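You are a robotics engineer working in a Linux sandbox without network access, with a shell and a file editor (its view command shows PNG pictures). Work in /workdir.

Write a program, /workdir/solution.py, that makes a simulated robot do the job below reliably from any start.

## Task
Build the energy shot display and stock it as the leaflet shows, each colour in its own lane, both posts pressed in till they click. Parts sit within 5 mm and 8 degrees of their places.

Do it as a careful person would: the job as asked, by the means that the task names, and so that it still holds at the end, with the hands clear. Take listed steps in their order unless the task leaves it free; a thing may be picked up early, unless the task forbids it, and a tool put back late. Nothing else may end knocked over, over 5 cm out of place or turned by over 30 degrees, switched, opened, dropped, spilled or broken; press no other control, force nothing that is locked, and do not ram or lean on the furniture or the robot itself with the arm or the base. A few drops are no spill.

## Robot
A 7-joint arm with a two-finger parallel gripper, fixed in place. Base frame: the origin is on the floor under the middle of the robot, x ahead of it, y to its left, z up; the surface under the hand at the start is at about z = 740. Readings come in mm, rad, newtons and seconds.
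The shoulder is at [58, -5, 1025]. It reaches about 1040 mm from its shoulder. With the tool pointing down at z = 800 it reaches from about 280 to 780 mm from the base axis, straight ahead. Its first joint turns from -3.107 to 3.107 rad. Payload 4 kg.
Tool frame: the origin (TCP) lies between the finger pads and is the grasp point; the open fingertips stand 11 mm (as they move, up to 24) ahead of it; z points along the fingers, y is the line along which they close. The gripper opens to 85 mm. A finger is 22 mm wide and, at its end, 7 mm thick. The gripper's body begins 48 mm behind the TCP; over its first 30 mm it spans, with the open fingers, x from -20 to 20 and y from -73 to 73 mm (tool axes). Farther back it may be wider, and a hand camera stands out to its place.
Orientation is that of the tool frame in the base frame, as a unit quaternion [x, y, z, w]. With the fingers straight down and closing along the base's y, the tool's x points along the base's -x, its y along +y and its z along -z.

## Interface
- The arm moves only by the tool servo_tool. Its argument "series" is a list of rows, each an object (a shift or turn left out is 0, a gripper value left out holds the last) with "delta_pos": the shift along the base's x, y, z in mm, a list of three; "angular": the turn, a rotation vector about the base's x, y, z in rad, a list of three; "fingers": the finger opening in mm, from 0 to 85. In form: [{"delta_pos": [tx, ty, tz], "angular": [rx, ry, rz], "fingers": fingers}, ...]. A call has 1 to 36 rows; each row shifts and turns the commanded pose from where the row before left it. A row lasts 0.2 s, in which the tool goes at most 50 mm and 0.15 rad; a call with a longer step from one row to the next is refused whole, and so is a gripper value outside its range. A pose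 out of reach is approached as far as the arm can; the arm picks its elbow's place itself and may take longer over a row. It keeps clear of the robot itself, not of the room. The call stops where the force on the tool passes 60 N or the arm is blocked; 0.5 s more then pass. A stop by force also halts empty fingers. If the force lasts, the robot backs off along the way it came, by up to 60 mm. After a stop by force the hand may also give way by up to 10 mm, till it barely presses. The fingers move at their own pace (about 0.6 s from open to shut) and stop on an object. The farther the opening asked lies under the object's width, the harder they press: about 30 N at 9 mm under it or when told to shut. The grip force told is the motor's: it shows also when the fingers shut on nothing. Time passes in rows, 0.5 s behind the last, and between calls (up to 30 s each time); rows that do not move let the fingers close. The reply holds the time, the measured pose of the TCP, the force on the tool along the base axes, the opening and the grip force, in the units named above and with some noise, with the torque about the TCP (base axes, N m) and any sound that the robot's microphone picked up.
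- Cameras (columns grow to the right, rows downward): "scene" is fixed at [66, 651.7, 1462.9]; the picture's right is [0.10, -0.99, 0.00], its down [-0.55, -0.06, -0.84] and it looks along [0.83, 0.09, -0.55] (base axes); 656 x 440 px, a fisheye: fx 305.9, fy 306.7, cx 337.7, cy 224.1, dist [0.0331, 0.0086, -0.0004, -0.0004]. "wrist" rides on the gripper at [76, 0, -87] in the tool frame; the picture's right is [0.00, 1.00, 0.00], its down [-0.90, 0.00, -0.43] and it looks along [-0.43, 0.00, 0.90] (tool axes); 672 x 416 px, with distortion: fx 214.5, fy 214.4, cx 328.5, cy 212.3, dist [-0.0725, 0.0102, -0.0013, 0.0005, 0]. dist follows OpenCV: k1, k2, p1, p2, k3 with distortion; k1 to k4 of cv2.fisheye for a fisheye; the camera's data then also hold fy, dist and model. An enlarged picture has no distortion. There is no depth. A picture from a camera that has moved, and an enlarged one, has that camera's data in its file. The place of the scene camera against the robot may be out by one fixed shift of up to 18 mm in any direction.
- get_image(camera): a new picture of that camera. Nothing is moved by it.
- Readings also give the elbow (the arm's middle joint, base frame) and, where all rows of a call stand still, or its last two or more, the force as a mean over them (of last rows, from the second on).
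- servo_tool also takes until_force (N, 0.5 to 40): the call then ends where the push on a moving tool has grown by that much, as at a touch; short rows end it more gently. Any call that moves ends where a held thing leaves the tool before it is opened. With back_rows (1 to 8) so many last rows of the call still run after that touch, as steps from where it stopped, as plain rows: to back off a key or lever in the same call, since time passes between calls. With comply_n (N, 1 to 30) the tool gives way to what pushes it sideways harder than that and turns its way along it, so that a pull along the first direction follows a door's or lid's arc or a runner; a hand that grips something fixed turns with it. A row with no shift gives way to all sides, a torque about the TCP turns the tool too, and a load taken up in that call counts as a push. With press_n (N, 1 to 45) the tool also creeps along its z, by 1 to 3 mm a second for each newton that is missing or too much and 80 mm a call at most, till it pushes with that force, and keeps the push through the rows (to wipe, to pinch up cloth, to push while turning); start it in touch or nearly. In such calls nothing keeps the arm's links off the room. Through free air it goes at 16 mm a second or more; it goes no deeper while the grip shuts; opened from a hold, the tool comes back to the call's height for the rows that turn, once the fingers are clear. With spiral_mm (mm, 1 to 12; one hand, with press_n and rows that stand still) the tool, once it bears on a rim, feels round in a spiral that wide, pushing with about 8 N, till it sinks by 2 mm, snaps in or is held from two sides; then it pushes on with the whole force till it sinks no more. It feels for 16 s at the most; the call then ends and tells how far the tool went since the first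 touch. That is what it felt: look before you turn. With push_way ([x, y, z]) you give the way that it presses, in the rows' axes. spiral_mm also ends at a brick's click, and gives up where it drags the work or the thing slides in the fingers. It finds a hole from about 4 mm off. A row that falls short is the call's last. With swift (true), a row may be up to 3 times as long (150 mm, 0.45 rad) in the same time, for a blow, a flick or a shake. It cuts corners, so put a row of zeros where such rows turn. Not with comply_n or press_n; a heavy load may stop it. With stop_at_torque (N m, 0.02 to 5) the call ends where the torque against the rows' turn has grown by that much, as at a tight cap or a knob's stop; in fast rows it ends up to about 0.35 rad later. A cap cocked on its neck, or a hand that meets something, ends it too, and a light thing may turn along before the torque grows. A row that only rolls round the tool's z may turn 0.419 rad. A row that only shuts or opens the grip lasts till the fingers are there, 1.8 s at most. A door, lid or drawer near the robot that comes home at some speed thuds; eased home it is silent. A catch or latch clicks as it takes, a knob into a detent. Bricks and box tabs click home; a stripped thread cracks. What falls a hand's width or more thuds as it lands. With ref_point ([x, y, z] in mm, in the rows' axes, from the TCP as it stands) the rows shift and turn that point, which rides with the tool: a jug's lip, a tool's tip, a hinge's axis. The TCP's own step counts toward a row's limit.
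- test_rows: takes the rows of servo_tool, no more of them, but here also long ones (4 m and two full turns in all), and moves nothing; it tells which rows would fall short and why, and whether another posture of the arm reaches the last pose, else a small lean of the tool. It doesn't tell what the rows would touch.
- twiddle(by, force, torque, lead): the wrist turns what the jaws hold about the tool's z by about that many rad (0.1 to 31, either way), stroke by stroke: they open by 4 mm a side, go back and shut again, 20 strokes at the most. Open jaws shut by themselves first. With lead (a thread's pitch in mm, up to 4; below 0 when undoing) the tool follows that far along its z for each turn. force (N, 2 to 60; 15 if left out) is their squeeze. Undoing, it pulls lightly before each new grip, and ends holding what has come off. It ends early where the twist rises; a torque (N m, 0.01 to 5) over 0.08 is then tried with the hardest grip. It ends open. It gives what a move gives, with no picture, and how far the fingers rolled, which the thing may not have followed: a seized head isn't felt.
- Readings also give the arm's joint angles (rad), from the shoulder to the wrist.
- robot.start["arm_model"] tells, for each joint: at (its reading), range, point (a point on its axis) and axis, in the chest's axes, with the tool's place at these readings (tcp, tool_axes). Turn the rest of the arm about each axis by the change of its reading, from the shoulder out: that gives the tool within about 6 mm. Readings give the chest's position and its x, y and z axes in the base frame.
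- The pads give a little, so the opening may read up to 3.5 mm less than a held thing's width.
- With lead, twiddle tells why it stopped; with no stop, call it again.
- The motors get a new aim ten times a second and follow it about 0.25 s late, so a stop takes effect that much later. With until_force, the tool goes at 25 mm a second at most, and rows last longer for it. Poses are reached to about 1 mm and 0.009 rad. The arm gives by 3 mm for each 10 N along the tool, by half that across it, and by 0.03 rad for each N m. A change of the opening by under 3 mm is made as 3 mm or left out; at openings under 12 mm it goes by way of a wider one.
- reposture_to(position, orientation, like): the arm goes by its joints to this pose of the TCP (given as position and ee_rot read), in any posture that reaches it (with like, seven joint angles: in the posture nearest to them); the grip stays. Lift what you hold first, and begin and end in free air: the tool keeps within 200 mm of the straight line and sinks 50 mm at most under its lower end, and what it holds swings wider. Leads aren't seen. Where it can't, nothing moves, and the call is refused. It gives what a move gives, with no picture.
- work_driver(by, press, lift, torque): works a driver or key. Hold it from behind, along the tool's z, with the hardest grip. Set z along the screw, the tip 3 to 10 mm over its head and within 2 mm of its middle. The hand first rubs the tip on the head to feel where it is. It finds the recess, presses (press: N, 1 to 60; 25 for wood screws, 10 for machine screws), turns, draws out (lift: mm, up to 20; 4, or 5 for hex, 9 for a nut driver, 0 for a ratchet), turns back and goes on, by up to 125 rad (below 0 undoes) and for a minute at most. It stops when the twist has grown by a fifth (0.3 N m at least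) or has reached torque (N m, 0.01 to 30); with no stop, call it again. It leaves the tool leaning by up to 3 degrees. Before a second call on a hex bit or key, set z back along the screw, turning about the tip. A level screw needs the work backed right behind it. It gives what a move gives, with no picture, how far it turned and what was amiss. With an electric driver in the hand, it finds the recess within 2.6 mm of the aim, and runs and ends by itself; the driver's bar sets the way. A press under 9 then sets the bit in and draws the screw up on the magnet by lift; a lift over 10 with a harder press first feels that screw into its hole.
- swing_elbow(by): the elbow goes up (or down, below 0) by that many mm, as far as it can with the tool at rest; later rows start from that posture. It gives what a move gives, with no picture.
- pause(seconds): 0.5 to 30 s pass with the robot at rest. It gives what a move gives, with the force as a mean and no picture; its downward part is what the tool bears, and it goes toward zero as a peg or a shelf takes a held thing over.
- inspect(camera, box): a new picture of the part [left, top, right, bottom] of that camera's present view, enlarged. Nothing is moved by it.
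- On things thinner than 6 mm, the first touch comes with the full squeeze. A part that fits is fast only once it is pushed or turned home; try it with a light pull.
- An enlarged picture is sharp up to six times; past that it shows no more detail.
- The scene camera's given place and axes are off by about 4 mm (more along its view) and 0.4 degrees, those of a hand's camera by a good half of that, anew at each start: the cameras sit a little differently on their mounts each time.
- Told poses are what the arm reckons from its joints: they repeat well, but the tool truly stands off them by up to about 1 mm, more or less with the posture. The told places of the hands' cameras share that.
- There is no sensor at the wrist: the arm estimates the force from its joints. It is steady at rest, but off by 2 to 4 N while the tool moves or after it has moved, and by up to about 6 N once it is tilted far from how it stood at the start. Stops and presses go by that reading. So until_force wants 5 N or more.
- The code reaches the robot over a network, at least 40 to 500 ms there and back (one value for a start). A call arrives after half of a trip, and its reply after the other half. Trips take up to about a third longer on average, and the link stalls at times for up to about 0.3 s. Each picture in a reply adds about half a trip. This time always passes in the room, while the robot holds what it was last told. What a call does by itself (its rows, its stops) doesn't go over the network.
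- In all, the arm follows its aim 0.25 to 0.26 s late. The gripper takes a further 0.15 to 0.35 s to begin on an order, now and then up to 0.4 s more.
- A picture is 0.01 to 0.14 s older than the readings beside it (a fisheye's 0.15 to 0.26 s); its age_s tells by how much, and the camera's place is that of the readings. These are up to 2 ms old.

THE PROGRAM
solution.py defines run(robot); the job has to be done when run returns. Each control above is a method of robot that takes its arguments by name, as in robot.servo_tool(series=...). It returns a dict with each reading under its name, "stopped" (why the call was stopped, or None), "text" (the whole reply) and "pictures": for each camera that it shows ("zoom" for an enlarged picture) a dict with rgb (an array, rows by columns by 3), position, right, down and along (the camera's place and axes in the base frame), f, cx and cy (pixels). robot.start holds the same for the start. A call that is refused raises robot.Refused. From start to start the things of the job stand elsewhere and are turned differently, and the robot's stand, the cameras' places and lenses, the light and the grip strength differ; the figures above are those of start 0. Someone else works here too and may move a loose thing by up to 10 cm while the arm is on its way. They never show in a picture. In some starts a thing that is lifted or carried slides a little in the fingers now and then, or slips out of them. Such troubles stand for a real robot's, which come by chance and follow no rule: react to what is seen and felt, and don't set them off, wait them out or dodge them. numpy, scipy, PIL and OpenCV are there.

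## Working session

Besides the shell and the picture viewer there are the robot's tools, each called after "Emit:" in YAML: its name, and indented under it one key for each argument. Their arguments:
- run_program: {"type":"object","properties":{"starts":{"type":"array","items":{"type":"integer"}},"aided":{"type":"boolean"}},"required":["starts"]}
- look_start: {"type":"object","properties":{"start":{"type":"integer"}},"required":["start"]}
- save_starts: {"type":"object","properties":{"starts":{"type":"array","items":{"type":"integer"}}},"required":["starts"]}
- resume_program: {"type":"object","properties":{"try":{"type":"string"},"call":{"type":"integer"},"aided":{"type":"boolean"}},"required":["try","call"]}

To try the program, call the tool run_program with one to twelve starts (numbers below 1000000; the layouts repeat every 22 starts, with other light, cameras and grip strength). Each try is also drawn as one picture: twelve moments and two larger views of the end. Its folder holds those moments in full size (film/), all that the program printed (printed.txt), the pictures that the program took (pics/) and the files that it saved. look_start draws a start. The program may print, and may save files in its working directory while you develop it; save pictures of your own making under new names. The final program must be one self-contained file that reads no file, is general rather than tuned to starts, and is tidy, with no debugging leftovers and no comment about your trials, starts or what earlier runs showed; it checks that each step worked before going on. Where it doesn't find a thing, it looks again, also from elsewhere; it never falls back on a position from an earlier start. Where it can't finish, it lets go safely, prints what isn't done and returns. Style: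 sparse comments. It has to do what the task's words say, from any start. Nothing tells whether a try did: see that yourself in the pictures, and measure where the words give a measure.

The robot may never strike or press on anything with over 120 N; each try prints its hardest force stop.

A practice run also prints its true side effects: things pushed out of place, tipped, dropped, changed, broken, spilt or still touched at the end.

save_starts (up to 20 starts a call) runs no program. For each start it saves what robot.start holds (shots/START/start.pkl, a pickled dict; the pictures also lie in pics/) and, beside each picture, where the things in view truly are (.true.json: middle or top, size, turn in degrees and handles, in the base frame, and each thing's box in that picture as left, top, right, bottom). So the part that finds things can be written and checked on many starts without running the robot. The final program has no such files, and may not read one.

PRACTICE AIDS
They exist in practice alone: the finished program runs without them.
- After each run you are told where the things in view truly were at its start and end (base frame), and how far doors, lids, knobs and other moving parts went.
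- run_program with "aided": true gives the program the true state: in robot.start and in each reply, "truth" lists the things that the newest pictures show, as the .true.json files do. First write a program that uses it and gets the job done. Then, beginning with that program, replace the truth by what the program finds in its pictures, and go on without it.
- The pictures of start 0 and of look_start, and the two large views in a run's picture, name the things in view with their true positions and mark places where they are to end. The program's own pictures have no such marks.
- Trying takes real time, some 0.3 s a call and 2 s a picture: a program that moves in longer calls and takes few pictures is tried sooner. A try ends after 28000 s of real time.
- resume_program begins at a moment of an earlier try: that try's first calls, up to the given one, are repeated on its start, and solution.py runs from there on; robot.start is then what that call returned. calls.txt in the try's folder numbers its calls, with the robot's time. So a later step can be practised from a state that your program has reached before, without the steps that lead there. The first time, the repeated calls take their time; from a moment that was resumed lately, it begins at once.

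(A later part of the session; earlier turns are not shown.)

Emit:
run_program:
  starts: [22,23,24,25,26,27,28,29,30,31]
  aided: true

```text
start 22: the program ran to its end; ended at 46 s after 17 calls; force stops 0; side effects: none; picture: runs/009_start22/film.png
truly, at the start (base frame, mm): display foot middle [493.0, 165.0, 754.0], turned -91.0 degrees; lane divider middle [443.0, 554.0, 773.0], turned -6.0 degrees; lane divider middle [438.0, 504.0, 773.0], turned -6.0 degrees; lane divider middle [433.0, 455.0, 773.0], turned -6.0 degrees; lane divider middle [428.0, 405.0, 773.0], turned -6.0 degrees; yellow panel middle [550.0, 468.0, 786.0], turned -96.0 degrees; header sign middle [326.0, 149.0, 765.0], turned 98.0 degrees; orange price tag middle [291.0, 494.0, 770.0], turned -96.0 degrees; orange shot bottle middle [438.0, -329.0, 787.0], turned -22.0 degrees; orange shot bottle middle [334.0, -264.0, 787.0], turned 1.0 degrees; orange shot bottle middle [611.0, -347.0, 787.0], turned -1.0 degrees; green price tag middle [317.0, 403.0, 770.0], turned -96.0 degrees; green shot bottle middle [674.0, -100.0, 787.0], turned -159.0 degrees; green shot bottle middle [709.0, 104.0, 787.0], turned -75.0 degrees; green shot bottle middle [314.0, -201.0, 787.0], turned -2.0 degrees; purple price tag middle [335.0, 578.0, 770.0], turned -96.0 degrees
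truly, at the end (base frame, mm): display foot middle [493.0, 165.0, 754.0], turned -91.0 degrees; lane divider middle [443.0, 554.0, 773.0], turned -6.0 degrees; lane divider middle [438.0, 504.0, 773.0], turned -6.0 degrees; lane divider middle [433.0, 455.0, 773.0], turned -6.0 degrees; lane divider middle [428.0, 405.0, 773.0], turned -6.0 degrees; yellow panel middle [550.0, 468.0, 786.0], turned -96.0 degrees; header sign middle [326.0, 149.0, 765.0], turned 98.0 degrees; orange price tag middle [291.0, 494.0, 770.0], turned -96.0 degrees; orange shot bottle middle [438.0, -329.0, 787.0], turned -22.0 degrees; orange shot bottle middle [334.0, -264.0, 787.0], turned 1.0 degrees; orange shot bottle middle [611.0, -347.0, 787.0], turned -1.0 degrees; green price tag middle [317.0, 403.0, 770.0], turned -96.0 degrees; green shot bottle middle [674.0, -100.0, 787.0], turned -159.0 degrees; green shot bottle middle [709.0, 104.0, 787.0], turned -75.0 degrees; green shot bottle middle [314.0, -201.0, 787.0], turned -2.0 degrees; purple price tag middle [335.0, 578.0, 770.0], turned -96.0 degrees

start 23: the program ran to its end; ended at 38 s after 17 calls; force stops 0; side effects: none; picture: runs/009_start23/film.png
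truly, at the start (base frame, mm): display foot middle [417.0, 511.0, 750.0], turned 120.0 degrees; lane divider middle [64.0, 755.0, 769.0], turned 39.0 degrees; lane divider middle [96.0, 716.0, 769.0], turned 39.0 degrees; lane divider middle [127.0, 677.0, 769.0], turned 39.0 degrees; lane divider middle [159.0, 638.0, 769.0], turned 39.0 degrees; yellow panel middle [201.0, 769.0, 782.0], turned -51.0 degrees; header sign middle [308.0, 366.0, 761.0], turned 133.0 degrees; orange price tag middle [-1.0, 605.0, 766.0], turned -51.0 degrees; orange shot bottle middle [432.0, 129.0, 783.0], turned -70.0 degrees; orange shot bottle middle [720.0, 136.0, 783.0], turned -126.0 degrees; orange shot bottle middle [573.0, 314.0, 783.0], turned 102.0 degrees; green price tag middle [82.0, 559.0, 766.0], turned -51.0 degrees; green shot bottle middle [557.0, 215.0, 783.0], turned -40.0 degrees; green shot bottle middle [491.0, 279.0, 783.0], turned -83.0 degrees; green shot bottle middle [592.0, 58.0, 783.0], turned 18.0 degrees; purple price tag middle [-29.0, 696.0, 766.0], turned -51.0 degrees
truly, at the end (base frame, mm): display foot middle [417.0, 511.0, 750.0], turned 120.0 degrees; lane divider middle [64.0, 755.0, 769.0], turned 39.0 degrees; lane divider middle [96.0, 716.0, 769.0], turned 39.0 degrees; lane divider middle [127.0, 677.0, 769.0], turned 39.0 degrees; lane divider middle [159.0, 638.0, 769.0], turned 39.0 degrees; yellow panel middle [201.0, 769.0, 782.0], turned -51.0 degrees; header sign middle [308.0, 366.0, 761.0], turned 133.0 degrees; orange price tag middle [-1.0, 605.0, 766.0], turned -51.0 degrees; orange shot bottle middle [432.0, 129.0, 783.0], turned -70.0 degrees; orange shot bottle middle [720.0, 136.0, 783.0], turned -126.0 degrees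; orange shot bottle middle [573.0, 314.0, 783.0], turned 102.0 degrees; green price tag middle [82.0, 559.0, 766.0], turned -51.0 degrees; green shot bottle middle [557.0, 215.0, 783.0], turned -40.0 degrees; green shot bottle middle [491.0, 279.0, 783.0], turned -83.0 degrees; green shot bottle middle [592.0, 58.0, 783.0], turned 18.0 degrees; purple price tag middle [-29.0, 696.0, 766.0], turned -51.0 degrees

start 24: the program ran to its end; ended at 38 s after 17 calls; force stops 0; side effects: none; picture: runs/009_start24/film.png
truly, at the start (base frame, mm): display foot middle [427.0, 307.0, 751.0], turned -48.0 degrees; lane divider middle [153.0, 610.0, 770.0], turned 57.0 degrees; lane divider middle [195.0, 583.0, 770.0], turned 57.0 degrees; lane divider middle [237.0, 556.0, 770.0], turned 57.0 degrees; lane divider middle [279.0, 528.0, 770.0], turned 57.0 degrees; yellow panel middle [279.0, 666.0, 783.0], turned -33.0 degrees; header sign middle [307.0, 164.0, 762.0], turned -50.0 degrees; orange price tag middle [137.0, 448.0, 767.0], turned -33.0 degrees; orange shot bottle middle [835.0, 53.0, 784.0], turned -56.0 degrees; orange shot bottle middle [540.0, 148.0, 784.0], turned -142.0 degrees; orange shot bottle middle [613.0, 389.0, 784.0], turned -174.0 degrees; green price tag middle [230.0, 429.0, 767.0], turned -33.0 degrees; green shot bottle middle [461.0, 58.0, 784.0], turned 176.0 degrees; green shot bottle middle [740.0, 5.0, 784.0], turned -104.0 degrees; green shot bottle middle [636.0, 184.0, 784.0], turned 82.0 degrees; purple price tag middle [82.0, 525.0, 767.0], turned -33.0 degrees
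truly, at the end (base frame, mm): display foot middle [427.0, 307.0, 751.0], turned -48.0 degrees; lane divider middle [153.0, 610.0, 770.0], turned 57.0 degrees; lane divider middle [195.0, 583.0, 770.0], turned 57.0 degrees; lane divider middle [237.0, 556.0, 770.0], turned 57.0 degrees; lane divider middle [279.0, 528.0, 770.0], turned 57.0 degrees; yellow panel middle [279.0, 666.0, 783.0], turned -33.0 degrees; header sign middle [307.0, 164.0, 762.0], turned -50.0 degrees; orange price tag middle [137.0, 448.0, 767.0], turned -33.0 degrees; orange shot bottle middle [835.0, 53.0, 784.0], turned -56.0 degrees; orange shot bottle middle [540.0, 148.0, 784.0], turned -142.0 degrees; orange shot bottle middle [613.0, 389.0, 784.0], turned -174.0 degrees; green price tag middle [230.0, 429.0, 767.0], turned -33.0 degrees; green shot bottle middle [461.0, 58.0, 784.0], turned 176.0 degrees; green shot bottle middle [740.0, 5.0, 784.0], turned -104.0 degrees; green shot bottle middle [636.0, 184.0, 784.0], turned 82.0 degrees; purple price tag middle [82.0, 525.0, 767.0], turned -33.0 degrees

start 25: the program ran to its end; ended at 39 s after 17 calls; force stops 0; side effects: none; picture: runs/009_start25/film.png
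truly, at the start (base frame, mm): display foot middle [426.0, 320.0, 745.0], turned -43.0 degrees; lane divider middle [85.0, 644.0, 764.0], turned 51.0 degrees; lane divider middle [124.0, 612.0, 764.0], turned 51.0 degrees; lane divider middle [163.0, 581.0, 764.0], turned 51.0 degrees; lane divider middle [201.0, 549.0, 764.0], turned 51.0 degrees; yellow panel middle [216.0, 685.0, 777.0], turned -39.0 degrees; header sign middle [256.0, 217.0, 756.0], turned 118.0 degrees; orange price tag middle [52.0, 484.0, 761.0], turned -39.0 degrees; orange shot bottle middle [497.0, -4.0, 778.0], turned -10.0 degrees; orange shot bottle middle [766.0, 260.0, 778.0], turned -104.0 degrees; orange shot bottle middle [648.0, 411.0, 778.0], turned 96.0 degrees; green price tag middle [142.0, 456.0, 761.0], turned -39.0 degrees; green shot bottle middle [551.0, -122.0, 778.0], turned -72.0 degrees; green shot bottle middle [632.0, 246.0, 778.0], turned -133.0 degrees; green shot bottle middle [759.0, 149.0, 778.0], turned -104.0 degrees; purple price tag middle [6.0, 567.0, 761.0], turned -39.0 degrees
truly, at the end (base frame, mm): display foot middle [426.0, 320.0, 745.0], turned -43.0 degrees; lane divider middle [85.0, 644.0, 764.0], turned 51.0 degrees; lane divider middle [124.0, 612.0, 764.0], turned 51.0 degrees; lane divider middle [163.0, 581.0, 764.0], turned 51.0 degrees; lane divider middle [201.0, 549.0, 764.0], turned 51.0 degrees; yellow panel middle [216.0, 685.0, 777.0], turned -39.0 degrees; header sign middle [256.0, 217.0, 756.0], turned 118.0 degrees; orange price tag middle [52.0, 484.0, 761.0], turned -39.0 degrees; orange shot bottle middle [497.0, -4.0, 778.0], turned -10.0 degrees; orange shot bottle middle [766.0, 260.0, 778.0], turned -104.0 degrees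; orange shot bottle middle [648.0, 411.0, 778.0], turned 96.0 degrees; green price tag middle [142.0, 456.0, 761.0], turned -39.0 degrees; green shot bottle middle [551.0, -122.0, 778.0], turned -72.0 degrees; green shot bottle middle [632.0, 246.0, 778.0], turned -133.0 degrees; green shot bottle middle [759.0, 149.0, 778.0], turned -104.0 degrees; purple price tag middle [6.0, 567.0, 761.0], turned -39.0 degrees

start 26: the program ran to its end; ended at 46 s after 17 calls; force stops 0; side effects: none; picture: runs/009_start26/film.png
truly, at the start (base frame, mm): display foot middle [391.0, 399.0, 750.0], turned -51.0 degrees; lane divider middle [139.0, 720.0, 769.0], turned 42.0 degrees; lane divider middle [173.0, 683.0, 769.0], turned 42.0 degrees; lane divider middle [207.0, 646.0, 769.0], turned 42.0 degrees; lane divider middle [240.0, 609.0, 769.0], turned 42.0 degrees; yellow panel middle [275.0, 742.0, 782.0], turned -48.0 degrees; header sign middle [221.0, 263.0, 761.0], turned -48.0 degrees; orange price tag middle [83.0, 566.0, 766.0], turned -48.0 degrees; orange shot bottle middle [486.0, 76.0, 783.0], turned -131.0 degrees; orange shot bottle middle [568.0, 31.0, 783.0], turned -16.0 degrees; orange shot bottle middle [739.0, 22.0, 783.0], turned -65.0 degrees; green price tag middle [168.0, 525.0, 766.0], turned -48.0 degrees; green shot bottle middle [742.0, 380.0, 783.0], turned 96.0 degrees; green shot bottle middle [549.0, 488.0, 783.0], turned -30.0 degrees; green shot bottle middle [410.0, 192.0, 783.0], turned 170.0 degrees; purple price tag middle [49.0, 655.0, 766.0], turned -48.0 degrees
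truly, at the end (base frame, mm): display foot middle [391.0, 399.0, 750.0], turned -51.0 degrees; lane divider middle [139.0, 720.0, 769.0], turned 42.0 degrees; lane divider middle [173.0, 683.0, 769.0], turned 42.0 degrees; lane divider middle [207.0, 646.0, 769.0], turned 42.0 degrees; lane divider middle [240.0, 609.0, 769.0], turned 42.0 degrees; yellow panel middle [275.0, 742.0, 782.0], turned -48.0 degrees; header sign middle [221.0, 263.0, 761.0], turned -48.0 degrees; orange price tag middle [83.0, 566.0, 766.0], turned -48.0 degrees; orange shot bottle middle [486.0, 76.0, 783.0], turned -131.0 degrees; orange shot bottle middle [568.0, 31.0, 783.0], turned -16.0 degrees; orange shot bottle middle [739.0, 22.0, 783.0], turned -65.0 degrees; green price tag middle [168.0, 525.0, 766.0], turned -48.0 degrees; green shot bottle middle [742.0, 380.0, 783.0], turned 96.0 degrees; green shot bottle middle [549.0, 488.0, 783.0], turned -30.0 degrees; green shot bottle middle [410.0, 192.0, 783.0], turned 170.0 degrees; purple price tag middle [49.0, 655.0, 766.0], turned -48.0 degrees

start 27: the program ran to its end; ended at 38 s after 17 calls; force stops 0; side effects: none; picture: runs/009_start27/film.png
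truly, at the start (base frame, mm): display foot middle [500.0, 115.0, 763.0], turned -173.0 degrees; lane divider middle [490.0, 563.0, 782.0], turned 6.0 degrees; lane divider middle [495.0, 513.0, 782.0], turned 6.0 degrees; lane divider middle [500.0, 464.0, 782.0], turned 6.0 degrees; lane divider middle [505.0, 414.0, 782.0], turned 6.0 degrees; yellow panel middle [612.0, 500.0, 795.0], turned -84.0 degrees; header sign middle [315.0, 126.0, 774.0], turned -83.0 degrees; orange price tag middle [353.0, 474.0, 779.0], turned -84.0 degrees; orange shot bottle middle [619.0, -238.0, 796.0], turned -111.0 degrees; orange shot bottle middle [323.0, -92.0, 796.0], turned -12.0 degrees; orange shot bottle middle [399.0, -155.0, 796.0], turned 115.0 degrees; green price tag middle [397.0, 390.0, 779.0], turned -84.0 degrees; green shot bottle middle [389.0, -87.0, 796.0], turned 177.0 degrees; green shot bottle middle [626.0, -33.0, 796.0], turned 24.0 degrees; green shot bottle middle [720.0, -29.0, 796.0], turned -139.0 degrees; purple price tag middle [379.0, 565.0, 779.0], turned -84.0 degrees
truly, at the end (base frame, mm): display foot middle [500.0, 115.0, 763.0], turned -173.0 degrees; lane divider middle [490.0, 563.0, 782.0], turned 6.0 degrees; lane divider middle [495.0, 513.0, 782.0], turned 6.0 degrees; lane divider middle [500.0, 464.0, 782.0], turned 6.0 degrees; lane divider middle [505.0, 414.0, 782.0], turned 6.0 degrees; yellow panel middle [612.0, 500.0, 795.0], turned -84.0 degrees; header sign middle [315.0, 126.0, 774.0], turned -83.0 degrees; orange price tag middle [353.0, 474.0, 779.0], turned -84.0 degrees; orange shot bottle middle [619.0, -238.0, 796.0], turned -111.0 degrees; orange shot bottle middle [323.0, -92.0, 796.0], turned -12.0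 degrees; orange shot bottle middle [399.0, -155.0, 796.0], turned 115.0 degrees; green price tag middle [397.0, 390.0, 779.0], turned -84.0 degrees; green shot bottle middle [389.0, -87.0, 796.0], turned 177.0 degrees; green shot bottle middle [626.0, -33.0, 796.0], turned 24.0 degrees; green shot bottle middle [720.0, -29.0, 796.0], turned -139.0 degrees; purple price tag middle [379.0, 565.0, 779.0], turned -84.0 degrees

start 28: the program ran to its end; ended at 38 s after 17 calls; force stops 0; side effects: none; picture: runs/009_start28/film.png
truly, at the start (base frame, mm): display foot middle [646.0, 48.0, 757.0], turned 5.0 degrees; lane divider middle [468.0, 453.0, 776.0], turned -4.0 degrees; lane divider middle [464.0, 403.0, 776.0], turned -4.0 degrees; lane divider middle [460.0, 353.0, 776.0], turned -4.0 degrees; lane divider middle [456.0, 303.0, 776.0], turned -4.0 degrees; yellow panel middle [577.0, 369.0, 789.0], turned -94.0 degrees; header sign middle [308.0, 8.0, 768.0], turned -87.0 degrees; orange price tag middle [317.0, 389.0, 773.0], turned -94.0 degrees; orange shot bottle middle [449.0, 179.0, 790.0], turned 22.0 degrees; orange shot bottle middle [565.0, -199.0, 790.0], turned -37.0 degrees; orange shot bottle middle [532.0, -365.0, 790.0], turned -61.0 degrees; green price tag middle [346.0, 298.0, 773.0], turned -94.0 degrees; green shot bottle middle [731.0, -178.0, 790.0], turned 121.0 degrees; green shot bottle middle [425.0, -24.0, 790.0], turned -124.0 degrees; green shot bottle middle [456.0, -415.0, 790.0], turned 6.0 degrees; purple price tag middle [359.0, 474.0, 773.0], turned -94.0 degrees
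truly, at the end (base frame, mm): display foot middle [646.0, 48.0, 757.0], turned 5.0 degrees; lane divider middle [464.0, 403.0, 776.0], turned -4.0 degrees; lane divider middle [460.0, 353.0, 776.0], turned -4.0 degrees; lane divider middle [456.0, 303.0, 776.0], turned -4.0 degrees; yellow panel middle [577.0, 369.0, 789.0], turned -94.0 degrees; header sign middle [308.0, 8.0, 768.0], turned -87.0 degrees; orange price tag middle [317.0, 389.0, 773.0], turned -94.0 degrees; orange shot bottle middle [449.0, 179.0, 790.0], turned 22.0 degrees; orange shot bottle middle [565.0, -199.0, 790.0], turned -37.0 degrees; orange shot bottle middle [532.0, -365.0, 790.0], turned -61.0 degrees; green price tag middle [346.0, 298.0, 773.0], turned -94.0 degrees; green shot bottle middle [731.0, -178.0, 790.0], turned 121.0 degrees; green shot bottle middle [425.0, -24.0, 790.0], turned -124.0 degrees; green shot bottle middle [456.0, -415.0, 790.0], turned 6.0 degrees; purple shot bottle middle [408.0, -94.0, 790.0], turned 68.0 degrees; purple shot bottle middle [436.0, -360.0, 790.0], turned 31.0 degrees

start 29: the program ran to its end; ended at 42 s after 17 calls; force stops 0; side effects: none; picture: runs/009_start29/film.png
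truly, at the start (base frame, mm): display foot middle [508.0, 32.0, 760.0], turned 91.0 degrees; lane divider middle [513.0, 421.0, 779.0], turned -12.0 degrees; lane divider middle [502.0, 372.0, 779.0], turned -12.0 degrees; lane divider middle [491.0, 324.0, 779.0], turned -12.0 degrees; lane divider middle [481.0, 275.0, 779.0], turned -12.0 degrees; yellow panel middle [609.0, 323.0, 792.0], turned -102.0 degrees; header sign middle [334.0, -5.0, 771.0], turned -96.0 degrees; orange price tag middle [355.0, 379.0, 776.0], turned -102.0 degrees; orange shot bottle middle [268.0, -125.0, 793.0], turned 100.0 degrees; orange shot bottle middle [381.0, -181.0, 793.0], turned -26.0 degrees; orange shot bottle middle [691.0, -436.0, 793.0], turned -123.0 degrees; green price tag middle [370.0, 286.0, 776.0], turned -102.0 degrees; green shot bottle middle [659.0, -133.0, 793.0], turned -116.0 degrees; green shot bottle middle [501.0, -171.0, 793.0], turned -130.0 degrees; green shot bottle middle [690.0, -354.0, 793.0], turned -106.0 degrees; purple price tag middle [408.0, 458.0, 776.0], turned -102.0 degrees
truly, at the end (base frame, mm): display foot middle [508.0, 32.0, 760.0], turned 91.0 degrees; lane divider middle [513.0, 421.0, 779.0], turned -12.0 degrees; lane divider middle [502.0, 372.0, 779.0], turned -12.0 degrees; lane divider middle [491.0, 324.0, 779.0], turned -12.0 degrees; lane divider middle [481.0, 275.0, 779.0], turned -12.0 degrees; yellow panel middle [609.0, 323.0, 792.0], turned -102.0 degrees; header sign middle [334.0, -5.0, 771.0], turned -96.0 degrees; orange price tag middle [355.0, 379.0, 776.0], turned -102.0 degrees; orange shot bottle middle [268.0, -125.0, 793.0], turned 100.0 degrees; orange shot bottle middle [381.0, -181.0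, 793.0], turned -26.0 degrees; green price tag middle [370.0, 286.0, 776.0], turned -102.0 degrees; green shot bottle middle [659.0, -133.0, 793.0], turned -116.0 degrees; green shot bottle middle [501.0, -171.0, 793.0], turned -130.0 degrees; purple shot bottle middle [332.0, -339.0, 793.0], turned -88.0 degrees; purple shot bottle middle [593.0, -163.0, 793.0], turned 81.0 degrees; purple shot bottle middle [560.0, -280.0, 793.0], turned -147.0 degrees

start 30: the program ran to its end; ended at 40 s after 17 calls; force stops 0; side effects: none; picture: runs/009_start30/film.png
truly, at the start (base frame, mm): display foot middle [347.0, 443.0, 762.0], turned -40.0 degrees; lane divider middle [22.0, 741.0, 781.0], turned 52.0 degrees; lane divider middle [62.0, 710.0, 781.0], turned 52.0 degrees; lane divider middle [101.0, 679.0, 781.0], turned 52.0 degrees; lane divider middle [140.0, 648.0, 781.0], turned 52.0 degrees; yellow panel middle [152.0, 784.0, 794.0], turned -38.0 degrees; header sign middle [186.0, 351.0, 773.0], turned -54.0 degrees; orange price tag middle [-9.0, 580.0, 778.0], turned -38.0 degrees; orange shot bottle middle [568.0, 373.0, 795.0], turned 116.0 degrees; orange shot bottle middle [580.0, 272.0, 795.0], turned -21.0 degrees; orange shot bottle middle [590.0, 591.0, 795.0], turned -23.0 degrees; green price tag middle [82.0, 553.0, 778.0], turned -38.0 degrees; green shot bottle middle [428.0, 173.0, 795.0], turned -79.0 degrees; green shot bottle middle [579.0, 175.0, 795.0], turned 166.0 degrees; green shot bottle middle [726.0, 365.0, 795.0], turned -178.0 degrees; purple price tag middle [-56.0, 662.0, 778.0], turned -38.0 degrees
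truly, at the end (base frame, mm): display foot middle [347.0, 443.0, 762.0], turned -40.0 degrees; lane divider middle [22.0, 741.0, 781.0], turned 52.0 degrees; lane divider middle [62.0, 710.0, 781.0], turned 52.0 degrees; lane divider middle [101.0, 679.0, 781.0], turned 52.0 degrees; lane divider middle [140.0, 648.0, 781.0], turned 52.0 degrees; yellow panel middle [152.0, 784.0, 794.0], turned -38.0 degrees; header sign middle [186.0, 351.0, 773.0], turned -54.0 degrees; orange price tag middle [-9.0, 580.0, 778.0], turned -38.0 degrees; orange shot bottle middle [568.0, 373.0, 795.0], turned 116.0 degrees; orange shot bottle middle [580.0, 272.0, 795.0], turned -21.0 degrees; orange shot bottle middle [590.0, 591.0, 795.0], turned -23.0 degrees; green price tag middle [82.0, 553.0, 778.0], turned -38.0 degrees; green shot bottle middle [428.0, 173.0, 795.0], turned -79.0 degrees; green shot bottle middle [579.0, 175.0, 795.0], turned 166.0 degrees; green shot bottle middle [726.0, 365.0, 795.0], turned -178.0 degrees; purple price tag middle [-56.0, 662.0, 778.0], turned -38.0 degrees

start 31: the program ran to its end; ended at 37 s after 17 calls; force stops 0; side effects: none; picture: runs/009_start31/film.png
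truly, at the start (base frame, mm): display foot middle [395.0, 395.0, 753.0], turned -51.0 degrees; lane divider middle [162.0, 723.0, 772.0], turned 32.0 degrees; lane divider middle [188.0, 681.0, 772.0], turned 32.0 degrees; lane divider middle [214.0, 638.0, 772.0], turned 32.0 degrees; lane divider middle [241.0, 595.0, 772.0], turned 32.0 degrees; yellow panel middle [299.0, 720.0, 785.0], turned -58.0 degrees; header sign middle [342.0, 200.0, 764.0], turned 129.0 degrees; orange price tag middle [78.0, 583.0, 769.0], turned -58.0 degrees; orange shot bottle middle [559.0, 130.0, 786.0], turned -105.0 degrees; orange shot bottle middle [583.0, 44.0, 786.0], turned -111.0 degrees; orange shot bottle middle [614.0, 227.0, 786.0], turned -34.0 degrees; green price tag middle [154.0, 527.0, 769.0], turned -58.0 degrees; green shot bottle middle [743.0, 271.0, 786.0], turned 179.0 degrees; green shot bottle middle [552.0, -61.0, 786.0], turned 41.0 degrees; green shot bottle middle [502.0, 520.0, 786.0], turned -39.0 degrees; purple price tag middle [61.0, 677.0, 769.0], turned -58.0 degrees
truly, at the end (base frame, mm): display foot middle [395.0, 395.0, 753.0], turned -51.0 degrees; lane divider middle [162.0, 723.0, 772.0], turned 32.0 degrees; lane divider middle [188.0, 681.0, 772.0], turned 32.0 degrees; lane divider middle [214.0, 638.0, 772.0], turned 32.0 degrees; lane divider middle [241.0, 595.0, 772.0], turned 32.0 degrees; yellow panel middle [299.0, 720.0, 785.0], turned -58.0 degrees; header sign middle [342.0, 200.0, 764.0], turned 129.0 degrees; orange price tag middle [78.0, 583.0, 769.0], turned -58.0 degrees; orange shot bottle middle [559.0, 130.0, 786.0], turned -105.0 degrees; orange shot bottle middle [583.0, 44.0, 786.0], turned -111.0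 degrees; orange shot bottle middle [614.0, 227.0, 786.0], turned -34.0 degrees; green price tag middle [154.0, 527.0, 769.0], turned -58.0 degrees; green shot bottle middle [552.0, -61.0, 786.0], turned 41.0 degrees; green shot bottle middle [502.0, 520.0, 786.0], turned -39.0 degrees; purple price tag middle [61.0, 677.0, 769.0], turned -58.0 degrees; purple shot bottle middle [751.0, 27.0, 786.0], turned 33.0 degrees
```

Emit:
run_program:
  starts: [32,33,34,35,36,37,38,39,40,41]
  aided: true

```text
start 32: the program ran to its end; ended at 37 s after 17 calls; force stops 0; side effects: none; picture: runs/010_start32/film.png
truly, at the start (base frame, mm): display foot middle [406.0, 397.0, 747.0], turned -44.0 degrees; lane divider middle [158.0, 694.0, 766.0], turned 30.0 degrees; lane divider middle [183.0, 651.0, 766.0], turned 30.0 degrees; lane divider middle [209.0, 608.0, 766.0], turned 30.0 degrees; lane divider middle [234.0, 565.0, 766.0], turned 30.0 degrees; yellow panel middle [295.0, 688.0, 779.0], turned -60.0 degrees; header sign middle [284.0, 219.0, 758.0], turned -49.0 degrees; orange price tag middle [71.0, 556.0, 763.0], turned -60.0 degrees; orange shot bottle middle [814.0, 331.0, 780.0], turned -159.0 degrees; orange shot bottle middle [598.0, -16.0, 780.0], turned -141.0 degrees; orange shot bottle middle [714.0, 210.0, 780.0], turned 157.0 degrees; green price tag middle [146.0, 498.0, 763.0], turned -60.0 degrees; green shot bottle middle [521.0, 222.0, 780.0], turned -165.0 degrees; green shot bottle middle [432.0, 82.0, 780.0], turned 164.0 degrees; green shot bottle middle [712.0, -61.0, 780.0], turned 150.0 degrees; purple price tag middle [57.0, 650.0, 763.0], turned -60.0 degrees
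truly, at the end (base frame, mm): display foot middle [406.0, 397.0, 747.0], turned -44.0 degrees; lane divider middle [158.0, 694.0, 766.0], turned 30.0 degrees; lane divider middle [183.0, 651.0, 766.0], turned 30.0 degrees; lane divider middle [209.0, 608.0, 766.0], turned 30.0 degrees; lane divider middle [234.0, 565.0, 766.0], turned 30.0 degrees; yellow panel middle [295.0, 688.0, 779.0], turned -60.0 degrees; header sign middle [284.0, 219.0, 758.0], turned -49.0 degrees; orange price tag middle [71.0, 556.0, 763.0], turned -60.0 degrees; orange shot bottle middle [598.0, -16.0, 780.0], turned -141.0 degrees; orange shot bottle middle [714.0, 210.0, 780.0], turned 157.0 degrees; green price tag middle [146.0, 498.0, 763.0], turned -60.0 degrees; green shot bottle middle [521.0, 222.0, 780.0], turned -165.0 degrees; green shot bottle middle [432.0, 82.0, 780.0], turned 164.0 degrees; green shot bottle middle [712.0, -61.0, 780.0], turned 150.0 degrees; purple price tag middle [57.0, 650.0, 763.0], turned -60.0 degrees; purple shot bottle middle [410.0, 172.0, 780.0], turned 143.0 degrees

start 33: the program ran to its end; ended at 36 s after 17 calls; force stops 0; side effects: none; picture: runs/010_start33/film.png
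truly, at the start (base frame, mm): display foot middle [497.0, -30.0, 744.0], turned -84.0 degrees; lane divider middle [483.0, 393.0, 763.0], turned 10.0 degrees; lane divider middle [492.0, 344.0, 763.0], turned 10.0 degrees; lane divider middle [501.0, 295.0, 763.0], turned 10.0 degrees; lane divider middle [510.0, 245.0, 763.0], turned 10.0 degrees; yellow panel middle [609.0, 340.0, 776.0], turned -80.0 degrees; header sign middle [325.0, -104.0, 755.0], turned -85.0 degrees; orange price tag middle [354.0, 293.0, 760.0], turned -80.0 degrees; orange shot bottle middle [653.0, -314.0, 777.0], turned 129.0 degrees; orange shot bottle middle [347.0, -400.0, 777.0], turned -97.0 degrees; orange shot bottle middle [525.0, -301.0, 777.0], turned -31.0 degrees; green price tag middle [404.0, 213.0, 760.0], turned -80.0 degrees; green shot bottle middle [545.0, -383.0, 777.0], turned -36.0 degrees; green shot bottle middle [493.0, -231.0, 777.0], turned 17.0 degrees; green shot bottle middle [604.0, -485.0, 777.0], turned 168.0 degrees; purple price tag middle [372.0, 386.0, 760.0], turned -80.0 degrees
truly, at the end (base frame, mm): display foot middle [497.0, -30.0, 744.0], turned -84.0 degrees; lane divider middle [483.0, 393.0, 763.0], turned 10.0 degrees; lane divider middle [492.0, 344.0, 763.0], turned 10.0 degrees; lane divider middle [501.0, 295.0, 763.0], turned 10.0 degrees; lane divider middle [510.0, 245.0, 763.0], turned 10.0 degrees; yellow panel middle [609.0, 340.0, 776.0], turned -80.0 degrees; header sign middle [325.0, -104.0, 755.0], turned -85.0 degrees; orange price tag middle [354.0, 293.0, 760.0], turned -80.0 degrees; orange shot bottle middle [653.0, -314.0, 777.0], turned 129.0 degrees; orange shot bottle middle [347.0, -400.0, 777.0], turned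 -97.0 degrees; orange shot bottle middle [525.0, -301.0, 777.0], turned -31.0 degrees; green price tag middle [404.0, 213.0, 760.0], turned -80.0 degrees; green shot bottle middle [493.0, -231.0, 777.0], turned 17.0 degrees; purple price tag middle [372.0, 386.0, 760.0], turned -80.0 degrees; purple shot bottle middle [682.0, -211.0, 777.0], turned 44.0 degrees; purple shot bottle middle [344.0, -341.0, 777.0], turned 61.0 degrees

start 34: the program ran to its end; ended at 36 s after 17 calls; force stops 0; side effects: none; picture: runs/010_start34/film.png
truly, at the start (base frame, mm): display foot middle [380.0, 377.0, 760.0], turned -54.0 degrees; lane divider middle [86.0, 672.0, 779.0], turned 65.0 degrees; lane divider middle [131.0, 650.0, 779.0], turned 65.0 degrees; lane divider middle [177.0, 629.0, 779.0], turned 65.0 degrees; lane divider middle [222.0, 608.0, 779.0], turned 65.0 degrees; yellow panel middle [203.0, 744.0, 792.0], turned -25.0 degrees; header sign middle [251.0, 215.0, 771.0], turned -50.0 degrees; orange price tag middle [92.0, 508.0, 776.0], turned -25.0 degrees; orange shot bottle middle [550.0, 463.0, 793.0], turned 134.0 degrees; orange shot bottle middle [466.0, 198.0, 793.0], turned -51.0 degrees; orange shot bottle middle [491.0, 35.0, 793.0], turned 127.0 degrees; green price tag middle [187.0, 503.0, 776.0], turned -25.0 degrees; green shot bottle middle [636.0, 264.0, 793.0], turned -131.0 degrees; green shot bottle middle [423.0, 115.0, 793.0], turned -37.0 degrees; green shot bottle middle [712.0, 186.0, 793.0], turned 36.0 degrees; purple price tag middle [28.0, 577.0, 776.0], turned -25.0 degrees
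truly, at the end (base frame, mm): display foot middle [380.0, 377.0, 760.0], turned -54.0 degrees; lane divider middle [86.0, 672.0, 779.0], turned 65.0 degrees; lane divider middle [131.0, 650.0, 779.0], turned 65.0 degrees; lane divider middle [177.0, 629.0, 779.0], turned 65.0 degrees; lane divider middle [222.0, 608.0, 779.0], turned 65.0 degrees; yellow panel middle [203.0, 744.0, 792.0], turned -25.0 degrees; header sign middle [251.0, 215.0, 771.0], turned -50.0 degrees; orange price tag middle [92.0, 508.0, 776.0], turned -25.0 degrees; orange shot bottle middle [550.0, 463.0, 793.0], turned 134.0 degrees; orange shot bottle middle [466.0, 198.0, 793.0], turned -51.0 degrees; orange shot bottle middle [491.0, 35.0, 793.0], turned 127.0 degrees; green price tag middle [187.0, 503.0, 776.0], turned -25.0 degrees; green shot bottle middle [636.0, 264.0, 793.0], turned -131.0 degrees; green shot bottle middle [423.0, 115.0, 793.0], turned -37.0 degrees; green shot bottle middle [712.0, 186.0, 793.0], turned 36.0 degrees; purple price tag middle [28.0, 577.0, 776.0], turned -25.0 degrees

start 35: the program ran to its end; ended at 37 s after 17 calls; force stops 0; side effects: none; picture: runs/010_start35/film.png
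truly, at the start (base frame, mm): display foot middle [513.0, 131.0, 761.0], turned 172.0 degrees; lane divider middle [480.0, 567.0, 780.0], turned -9.0 degrees; lane divider middle [472.0, 518.0, 780.0], turned -9.0 degrees; lane divider middle [464.0, 469.0, 780.0], turned -9.0 degrees; lane divider middle [456.0, 419.0, 780.0], turned -9.0 degrees; yellow panel middle [581.0, 475.0, 793.0], turned -99.0 degrees; header sign middle [301.0, 139.0, 772.0], turned -91.0 degrees; orange price tag middle [325.0, 517.0, 777.0], turned -99.0 degrees; orange shot bottle middle [383.0, -170.0, 794.0], turned -135.0 degrees; orange shot bottle middle [563.0, -391.0, 794.0], turned 8.0 degrees; orange shot bottle middle [654.0, -127.0, 794.0], turned -38.0 degrees; green price tag middle [345.0, 424.0, 777.0], turned -99.0 degrees; green shot bottle middle [522.0, -205.0, 794.0], turned 171.0 degrees; green shot bottle middle [538.0, -61.0, 794.0], turned 96.0 degrees; green shot bottle middle [741.0, -341.0, 794.0], turned 18.0 degrees; purple price tag middle [374.0, 598.0, 777.0], turned -99.0 degrees
truly, at the end (base frame, mm): display foot middle [513.0, 131.0, 761.0], turned 172.0 degrees; lane divider middle [480.0, 567.0, 780.0], turned -9.0 degrees; lane divider middle [472.0, 518.0, 780.0], turned -9.0 degrees; lane divider middle [464.0, 469.0, 780.0], turned -9.0 degrees; lane divider middle [456.0, 419.0, 780.0], turned -9.0 degrees; yellow panel middle [581.0, 475.0, 793.0], turned -99.0 degrees; header sign middle [301.0, 139.0, 772.0], turned -91.0 degrees; orange price tag middle [325.0, 517.0, 777.0], turned -99.0 degrees; orange shot bottle middle [383.0, -170.0, 794.0], turned -135.0 degrees; orange shot bottle middle [563.0, -391.0, 794.0], turned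 8.0 degrees; orange shot bottle middle [654.0, -127.0, 794.0], turned -38.0 degrees; green price tag middle [345.0, 424.0, 777.0], turned -99.0 degrees; green shot bottle middle [522.0, -205.0, 794.0], turned 171.0 degrees; green shot bottle middle [538.0, -61.0, 794.0], turned 96.0 degrees; green shot bottle middle [741.0, -341.0, 794.0], turned 18.0 degrees; purple price tag middle [374.0, 598.0, 777.0], turned -99.0 degrees

start 36: the program ran to its end; ended at 37 s after 17 calls; force stops 0; side effects: none; picture: runs/010_start36/film.png
truly, at the start (base frame, mm): display foot middle [386.0, 433.0, 747.0], turned 30.0 degrees; lane divider middle [51.0, 696.0, 766.0], turned 59.0 degrees; lane divider middle [94.0, 670.0, 766.0], turned 59.0 degrees; lane divider middle [136.0, 644.0, 766.0], turned 59.0 degrees; lane divider middle [179.0, 618.0, 766.0], turned 59.0 degrees; yellow panel middle [175.0, 755.0, 779.0], turned -31.0 degrees; header sign middle [176.0, 297.0, 758.0], turned -40.0 degrees; orange price tag middle [40.0, 533.0, 763.0], turned -31.0 degrees; orange shot bottle middle [651.0, 416.0, 780.0], turned -172.0 degrees; orange shot bottle middle [615.0, 37.0, 780.0], turned -18.0 degrees; orange shot bottle middle [710.0, 71.0, 780.0], turned 135.0 degrees; green price tag middle [133.0, 517.0, 763.0], turned -31.0 degrees; green shot bottle middle [572.0, 300.0, 780.0], turned -1.0 degrees; green shot bottle middle [706.0, 364.0, 780.0], turned 23.0 degrees; green shot bottle middle [352.0, 192.0, 780.0], turned 95.0 degrees; purple price tag middle [-17.0, 609.0, 763.0], turned -31.0 degrees
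truly, at the end (base frame, mm): display foot middle [386.0, 433.0, 747.0], turned 30.0 degrees; lane divider middle [51.0, 696.0, 766.0], turned 59.0 degrees; lane divider middle [94.0, 670.0, 766.0], turned 59.0 degrees; lane divider middle [136.0, 644.0, 766.0], turned 59.0 degrees; lane divider middle [179.0, 618.0, 766.0], turned 59.0 degrees; yellow panel middle [175.0, 755.0, 779.0], turned -31.0 degrees; header sign middle [176.0, 297.0, 758.0], turned -40.0 degrees; orange price tag middle [40.0, 533.0, 763.0], turned -31.0 degrees; orange shot bottle middle [651.0, 416.0, 780.0], turned -172.0 degrees; orange shot bottle middle [615.0, 37.0, 780.0], turned -18.0 degrees; orange shot bottle middle [710.0, 71.0, 780.0], turned 135.0 degrees; green price tag middle [133.0, 517.0, 763.0], turned -31.0 degrees; green shot bottle middle [572.0, 300.0, 780.0], turned -1.0 degrees; green shot bottle middle [706.0, 364.0, 780.0], turned 23.0 degrees; green shot bottle middle [352.0, 192.0, 780.0], turned 95.0 degrees; purple price tag middle [-17.0, 609.0, 763.0], turned -31.0 degrees

start 37: the program ran to its end; ended at 37 s after 17 calls; force stops 0; side effects: none; picture: runs/010_start37/film.png
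truly, at the start (base frame, mm): display foot middle [504.0, 26.0, 750.0], turned -2.0 degrees; lane divider middle [466.0, 386.0, 769.0], turned 1.0 degrees; lane divider middle [468.0, 336.0, 769.0], turned 1.0 degrees; lane divider middle [469.0, 286.0, 769.0], turned 1.0 degrees; lane divider middle [470.0, 236.0, 769.0], turned 1.0 degrees; yellow panel middle [583.0, 313.0, 782.0], turned -89.0 degrees; header sign middle [319.0, -24.0, 761.0], turned -88.0 degrees; orange price tag middle [323.0, 308.0, 766.0], turned -89.0 degrees; orange shot bottle middle [353.0, -454.0, 783.0], turned 111.0 degrees; orange shot bottle middle [435.0, -146.0, 783.0], turned 158.0 degrees; orange shot bottle middle [581.0, -217.0, 783.0], turned -84.0 degrees; green price tag middle [360.0, 220.0, 766.0], turned -89.0 degrees; green shot bottle middle [302.0, -369.0, 783.0], turned -65.0 degrees; green shot bottle middle [408.0, -335.0, 783.0], turned -120.0 degrees; green shot bottle middle [743.0, -370.0, 783.0], turned -92.0 degrees; purple price tag middle [356.0, 396.0, 766.0], turned -89.0 degrees
truly, at the end (base frame, mm): display foot middle [504.0, 26.0, 750.0], turned -2.0 degrees; lane divider middle [466.0, 386.0, 769.0], turned 1.0 degrees; lane divider middle [468.0, 336.0, 769.0], turned 1.0 degrees; lane divider middle [469.0, 286.0, 769.0], turned 1.0 degrees; lane divider middle [470.0, 236.0, 769.0], turned 1.0 degrees; yellow panel middle [583.0, 313.0, 782.0], turned -89.0 degrees; header sign middle [319.0, -24.0, 761.0], turned -88.0 degrees; orange price tag middle [323.0, 308.0, 766.0], turned -89.0 degrees; orange shot bottle middle [353.0, -454.0, 783.0], turned 111.0 degrees; orange shot bottle middle [435.0, -146.0, 783.0], turned 158.0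 degrees; orange shot bottle middle [581.0, -217.0, 783.0], turned -84.0 degrees; green price tag middle [360.0, 220.0, 766.0], turned -89.0 degrees; green shot bottle middle [302.0, -369.0, 783.0], turned -65.0 degrees; green shot bottle middle [408.0, -335.0, 783.0], turned -120.0 degrees; green shot bottle middle [743.0, -370.0, 783.0], turned -92.0 degrees; purple price tag middle [356.0, 396.0, 766.0], turned -89.0 degrees

start 38: the program ran to its end; ended at 37 s after 17 calls; force stops 0; side effects: none; picture: runs/010_start38/film.png
truly, at the start (base frame, mm): display foot middle [440.0, 533.0, 746.0], turned 40.0 degrees; lane divider middle [46.0, 777.0, 765.0], turned 48.0 degrees; lane divider middle [83.0, 744.0, 765.0], turned 48.0 degrees; lane divider middle [121.0, 711.0, 765.0], turned 48.0 degrees; lane divider middle [158.0, 677.0, 765.0], turned 48.0 degrees; yellow panel middle [179.0, 813.0, 778.0], turned -42.0 degrees; header sign middle [203.0, 372.0, 757.0], turned -58.0 degrees; orange price tag middle [6.0, 619.0, 762.0], turned -42.0 degrees; orange shot bottle middle [462.0, 139.0, 779.0], turned 172.0 degrees; orange shot bottle middle [369.0, 275.0, 779.0], turned 57.0 degrees; orange shot bottle middle [602.0, 43.0, 779.0], turned 3.0 degrees; green price tag middle [95.0, 587.0, 762.0], turned -42.0 degrees; green shot bottle middle [751.0, 445.0, 779.0], turned 8.0 degrees; green shot bottle middle [442.0, 266.0, 779.0], turned -62.0 degrees; green shot bottle middle [543.0, 416.0, 779.0], turned 162.0 degrees; purple price tag middle [-37.0, 704.0, 762.0], turned -42.0 degrees
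truly, at the end (base frame, mm): display foot middle [440.0, 533.0, 746.0], turned 40.0 degrees; lane divider middle [46.0, 777.0, 765.0], turned 48.0 degrees; lane divider middle [83.0, 744.0, 765.0], turned 48.0 degrees; lane divider middle [121.0, 711.0, 765.0], turned 48.0 degrees; lane divider middle [158.0, 677.0, 765.0], turned 48.0 degrees; yellow panel middle [179.0, 813.0, 778.0], turned -42.0 degrees; header sign middle [203.0, 372.0, 757.0], turned -58.0 degrees; orange price tag middle [6.0, 619.0, 762.0], turned -42.0 degrees; orange shot bottle middle [462.0, 139.0, 779.0], turned 172.0 degrees; orange shot bottle middle [369.0, 275.0, 779.0], turned 57.0 degrees; orange shot bottle middle [602.0, 43.0, 779.0], turned 3.0 degrees; green price tag middle [95.0, 587.0, 762.0], turned -42.0 degrees; green shot bottle middle [751.0, 445.0, 779.0], turned 8.0 degrees; green shot bottle middle [442.0, 266.0, 779.0], turned -62.0 degrees; green shot bottle middle [543.0, 416.0, 779.0], turned 162.0 degrees; purple price tag middle [-37.0, 704.0, 762.0], turned -42.0 degrees

start 39: the program ran to its end; ended at 35 s after 17 calls; force stops 0; side effects: none; picture: runs/010_start39/film.png
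truly, at the start (base frame, mm): display foot middle [412.0, 510.0, 763.0], turned 34.0 degrees; lane divider middle [53.0, 727.0, 782.0], turned 44.0 degrees; lane divider middle [88.0, 691.0, 782.0], turned 44.0 degrees; lane divider middle [123.0, 655.0, 782.0], turned 44.0 degrees; lane divider middle [157.0, 619.0, 782.0], turned 44.0 degrees; yellow panel middle [188.0, 753.0, 795.0], turned -46.0 degrees; header sign middle [225.0, 348.0, 774.0], turned -21.0 degrees; orange price tag middle [1.0, 573.0, 779.0], turned -46.0 degrees; orange shot bottle middle [486.0, 134.0, 796.0], turned -100.0 degrees; orange shot bottle middle [555.0, 63.0, 796.0], turned -134.0 degrees; orange shot bottle middle [471.0, 275.0, 796.0], turned -116.0 degrees; green price tag middle [87.0, 534.0, 779.0], turned -46.0 degrees; green shot bottle middle [669.0, 484.0, 796.0], turned 98.0 degrees; green shot bottle middle [543.0, 308.0, 796.0], turned -86.0 degrees; green shot bottle middle [684.0, 375.0, 796.0], turned 4.0 degrees; purple price tag middle [-35.0, 661.0, 779.0], turned -46.0 degrees
truly, at the end (base frame, mm): display foot middle [412.0, 510.0, 763.0], turned 34.0 degrees; lane divider middle [53.0, 727.0, 782.0], turned 44.0 degrees; lane divider middle [88.0, 691.0, 782.0], turned 44.0 degrees; lane divider middle [123.0, 655.0, 782.0], turned 44.0 degrees; lane divider middle [157.0, 619.0, 782.0], turned 44.0 degrees; yellow panel middle [188.0, 753.0, 795.0], turned -46.0 degrees; header sign middle [225.0, 348.0, 774.0], turned -21.0 degrees; orange price tag middle [1.0, 573.0, 779.0], turned -46.0 degrees; orange shot bottle middle [486.0, 134.0, 796.0], turned -100.0 degrees; orange shot bottle middle [555.0, 63.0, 796.0], turned -134.0 degrees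; orange shot bottle middle [471.0, 275.0, 796.0], turned -116.0 degrees; green price tag middle [87.0, 534.0, 779.0], turned -46.0 degrees; green shot bottle middle [669.0, 484.0, 796.0], turned 98.0 degrees; green shot bottle middle [543.0, 308.0, 796.0], turned -86.0 degrees; green shot bottle middle [684.0, 375.0, 796.0], turned 4.0 degrees; purple price tag middle [-35.0, 661.0, 779.0], turned -46.0 degrees

start 40: the program ran to its end; ended at 41 s after 17 calls; force stops 0; side effects: none; picture: runs/010_start40/film.png
truly, at the start (base frame, mm): display foot middle [518.0, -60.0, 757.0], turned -94.0 degrees; lane divider middle [520.0, 326.0, 776.0], turned 1.0 degrees; lane divider middle [520.0, 276.0, 776.0], turned 1.0 degrees; lane divider middle [521.0, 226.0, 776.0], turned 1.0 degrees; lane divider middle [522.0, 176.0, 776.0], turned 1.0 degrees; yellow panel middle [636.0, 253.0, 789.0], turned -89.0 degrees; header sign middle [309.0, -61.0, 768.0], turned -95.0 degrees; orange price tag middle [376.0, 249.0, 773.0], turned -89.0 degrees; orange shot bottle middle [517.0, -612.0, 790.0], turned 44.0 degrees; orange shot bottle middle [372.0, -268.0, 790.0], turned 167.0 degrees; orange shot bottle middle [764.0, -91.0, 790.0], turned -30.0 degrees; green price tag middle [412.0, 162.0, 773.0], turned -89.0 degrees; green shot bottle middle [281.0, -439.0, 790.0], turned -159.0 degrees; green shot bottle middle [372.0, -89.0, 790.0], turned 0.0 degrees; green shot bottle middle [659.0, -409.0, 790.0], turned 57.0 degrees; purple price tag middle [410.0, 338.0, 773.0], turned -89.0 degrees
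truly, at the end (base frame, mm): display foot middle [518.0, -60.0, 757.0], turned -94.0 degrees; lane divider middle [520.0, 326.0, 776.0], turned 1.0 degrees; lane divider middle [520.0, 276.0, 776.0], turned 1.0 degrees; lane divider middle [521.0, 226.0, 776.0], turned 1.0 degrees; lane divider middle [522.0, 176.0, 776.0], turned 1.0 degrees; yellow panel middle [636.0, 253.0, 789.0], turned -89.0 degrees; header sign middle [309.0, -61.0, 768.0], turned -95.0 degrees; orange price tag middle [376.0, 249.0, 773.0], turned -89.0 degrees; orange shot bottle middle [517.0, -612.0, 790.0], turned 44.0 degrees; orange shot bottle middle [372.0, -268.0, 790.0], turned 167.0 degrees; orange shot bottle middle [764.0, -91.0, 790.0], turned -30.0 degrees; green price tag middle [412.0, 162.0, 773.0], turned -89.0 degrees; green shot bottle middle [281.0, -439.0, 790.0], turned -159.0 degrees; green shot bottle middle [372.0, -89.0, 790.0], turned 0.0 degrees; green shot bottle middle [659.0, -409.0, 790.0], turned 57.0 degrees; purple price tag middle [410.0, 338.0, 773.0], turned -89.0 degrees

start 41: the program ran to its end; ended at 40 s after 17 calls; force stops 0; side effects: none; picture: runs/010_start41/film.png
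truly, at the start (base frame, mm): display foot middle [283.0, 489.0, 760.0], turned -139.0 degrees; lane divider middle [79.0, 765.0, 779.0], turned 33.0 degrees; lane divider middle [106.0, 723.0, 779.0], turned 33.0 degrees; lane divider middle [134.0, 682.0, 779.0], turned 33.0 degrees; lane divider middle [161.0, 640.0, 779.0], turned 33.0 degrees; yellow panel middle [216.0, 766.0, 792.0], turned -57.0 degrees; header sign middle [123.0, 363.0, 771.0], turned -50.0 degrees; orange price tag middle [-1.0, 623.0, 776.0], turned -57.0 degrees; orange shot bottle middle [580.0, 307.0, 793.0], turned -89.0 degrees; orange shot bottle middle [518.0, 548.0, 793.0], turned -97.0 degrees; orange shot bottle middle [523.0, 52.0, 793.0], turned -131.0 degrees; green price tag middle [76.0, 569.0, 776.0], turned -57.0 degrees; green shot bottle middle [487.0, 327.0, 793.0], turned -140.0 degrees; green shot bottle middle [424.0, 209.0, 793.0], turned 116.0 degrees; green shot bottle middle [321.0, 131.0, 793.0], turned -67.0 degrees; purple price tag middle [-20.0, 716.0, 776.0], turned -57.0 degrees
truly, at the end (base frame, mm): display foot middle [283.0, 489.0, 760.0], turned -139.0 degrees; lane divider middle [79.0, 765.0, 779.0], turned 33.0 degrees; lane divider middle [106.0, 723.0, 779.0], turned 33.0 degrees; lane divider middle [134.0, 682.0, 779.0], turned 33.0 degrees; lane divider middle [161.0, 640.0, 779.0], turned 33.0 degrees; yellow panel middle [216.0, 766.0, 792.0], turned -57.0 degrees; header sign middle [123.0, 363.0, 771.0], turned -50.0 degrees; orange price tag middle [-1.0, 623.0, 776.0], turned -57.0 degrees; orange shot bottle middle [580.0, 307.0, 793.0], turned -89.0 degrees; orange shot bottle middle [518.0, 548.0, 793.0], turned -97.0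 degrees; orange shot bottle middle [523.0, 52.0, 793.0], turned -131.0 degrees; green price tag middle [76.0, 569.0, 776.0], turned -57.0 degrees; green shot bottle middle [487.0, 327.0, 793.0], turned -140.0 degrees; green shot bottle middle [424.0, 209.0, 793.0], turned 116.0 degrees; green shot bottle middle [321.0, 131.0, 793.0], turned -67.0 degrees; purple price tag middle [-20.0, 716.0, 776.0], turned -57.0 degrees
```

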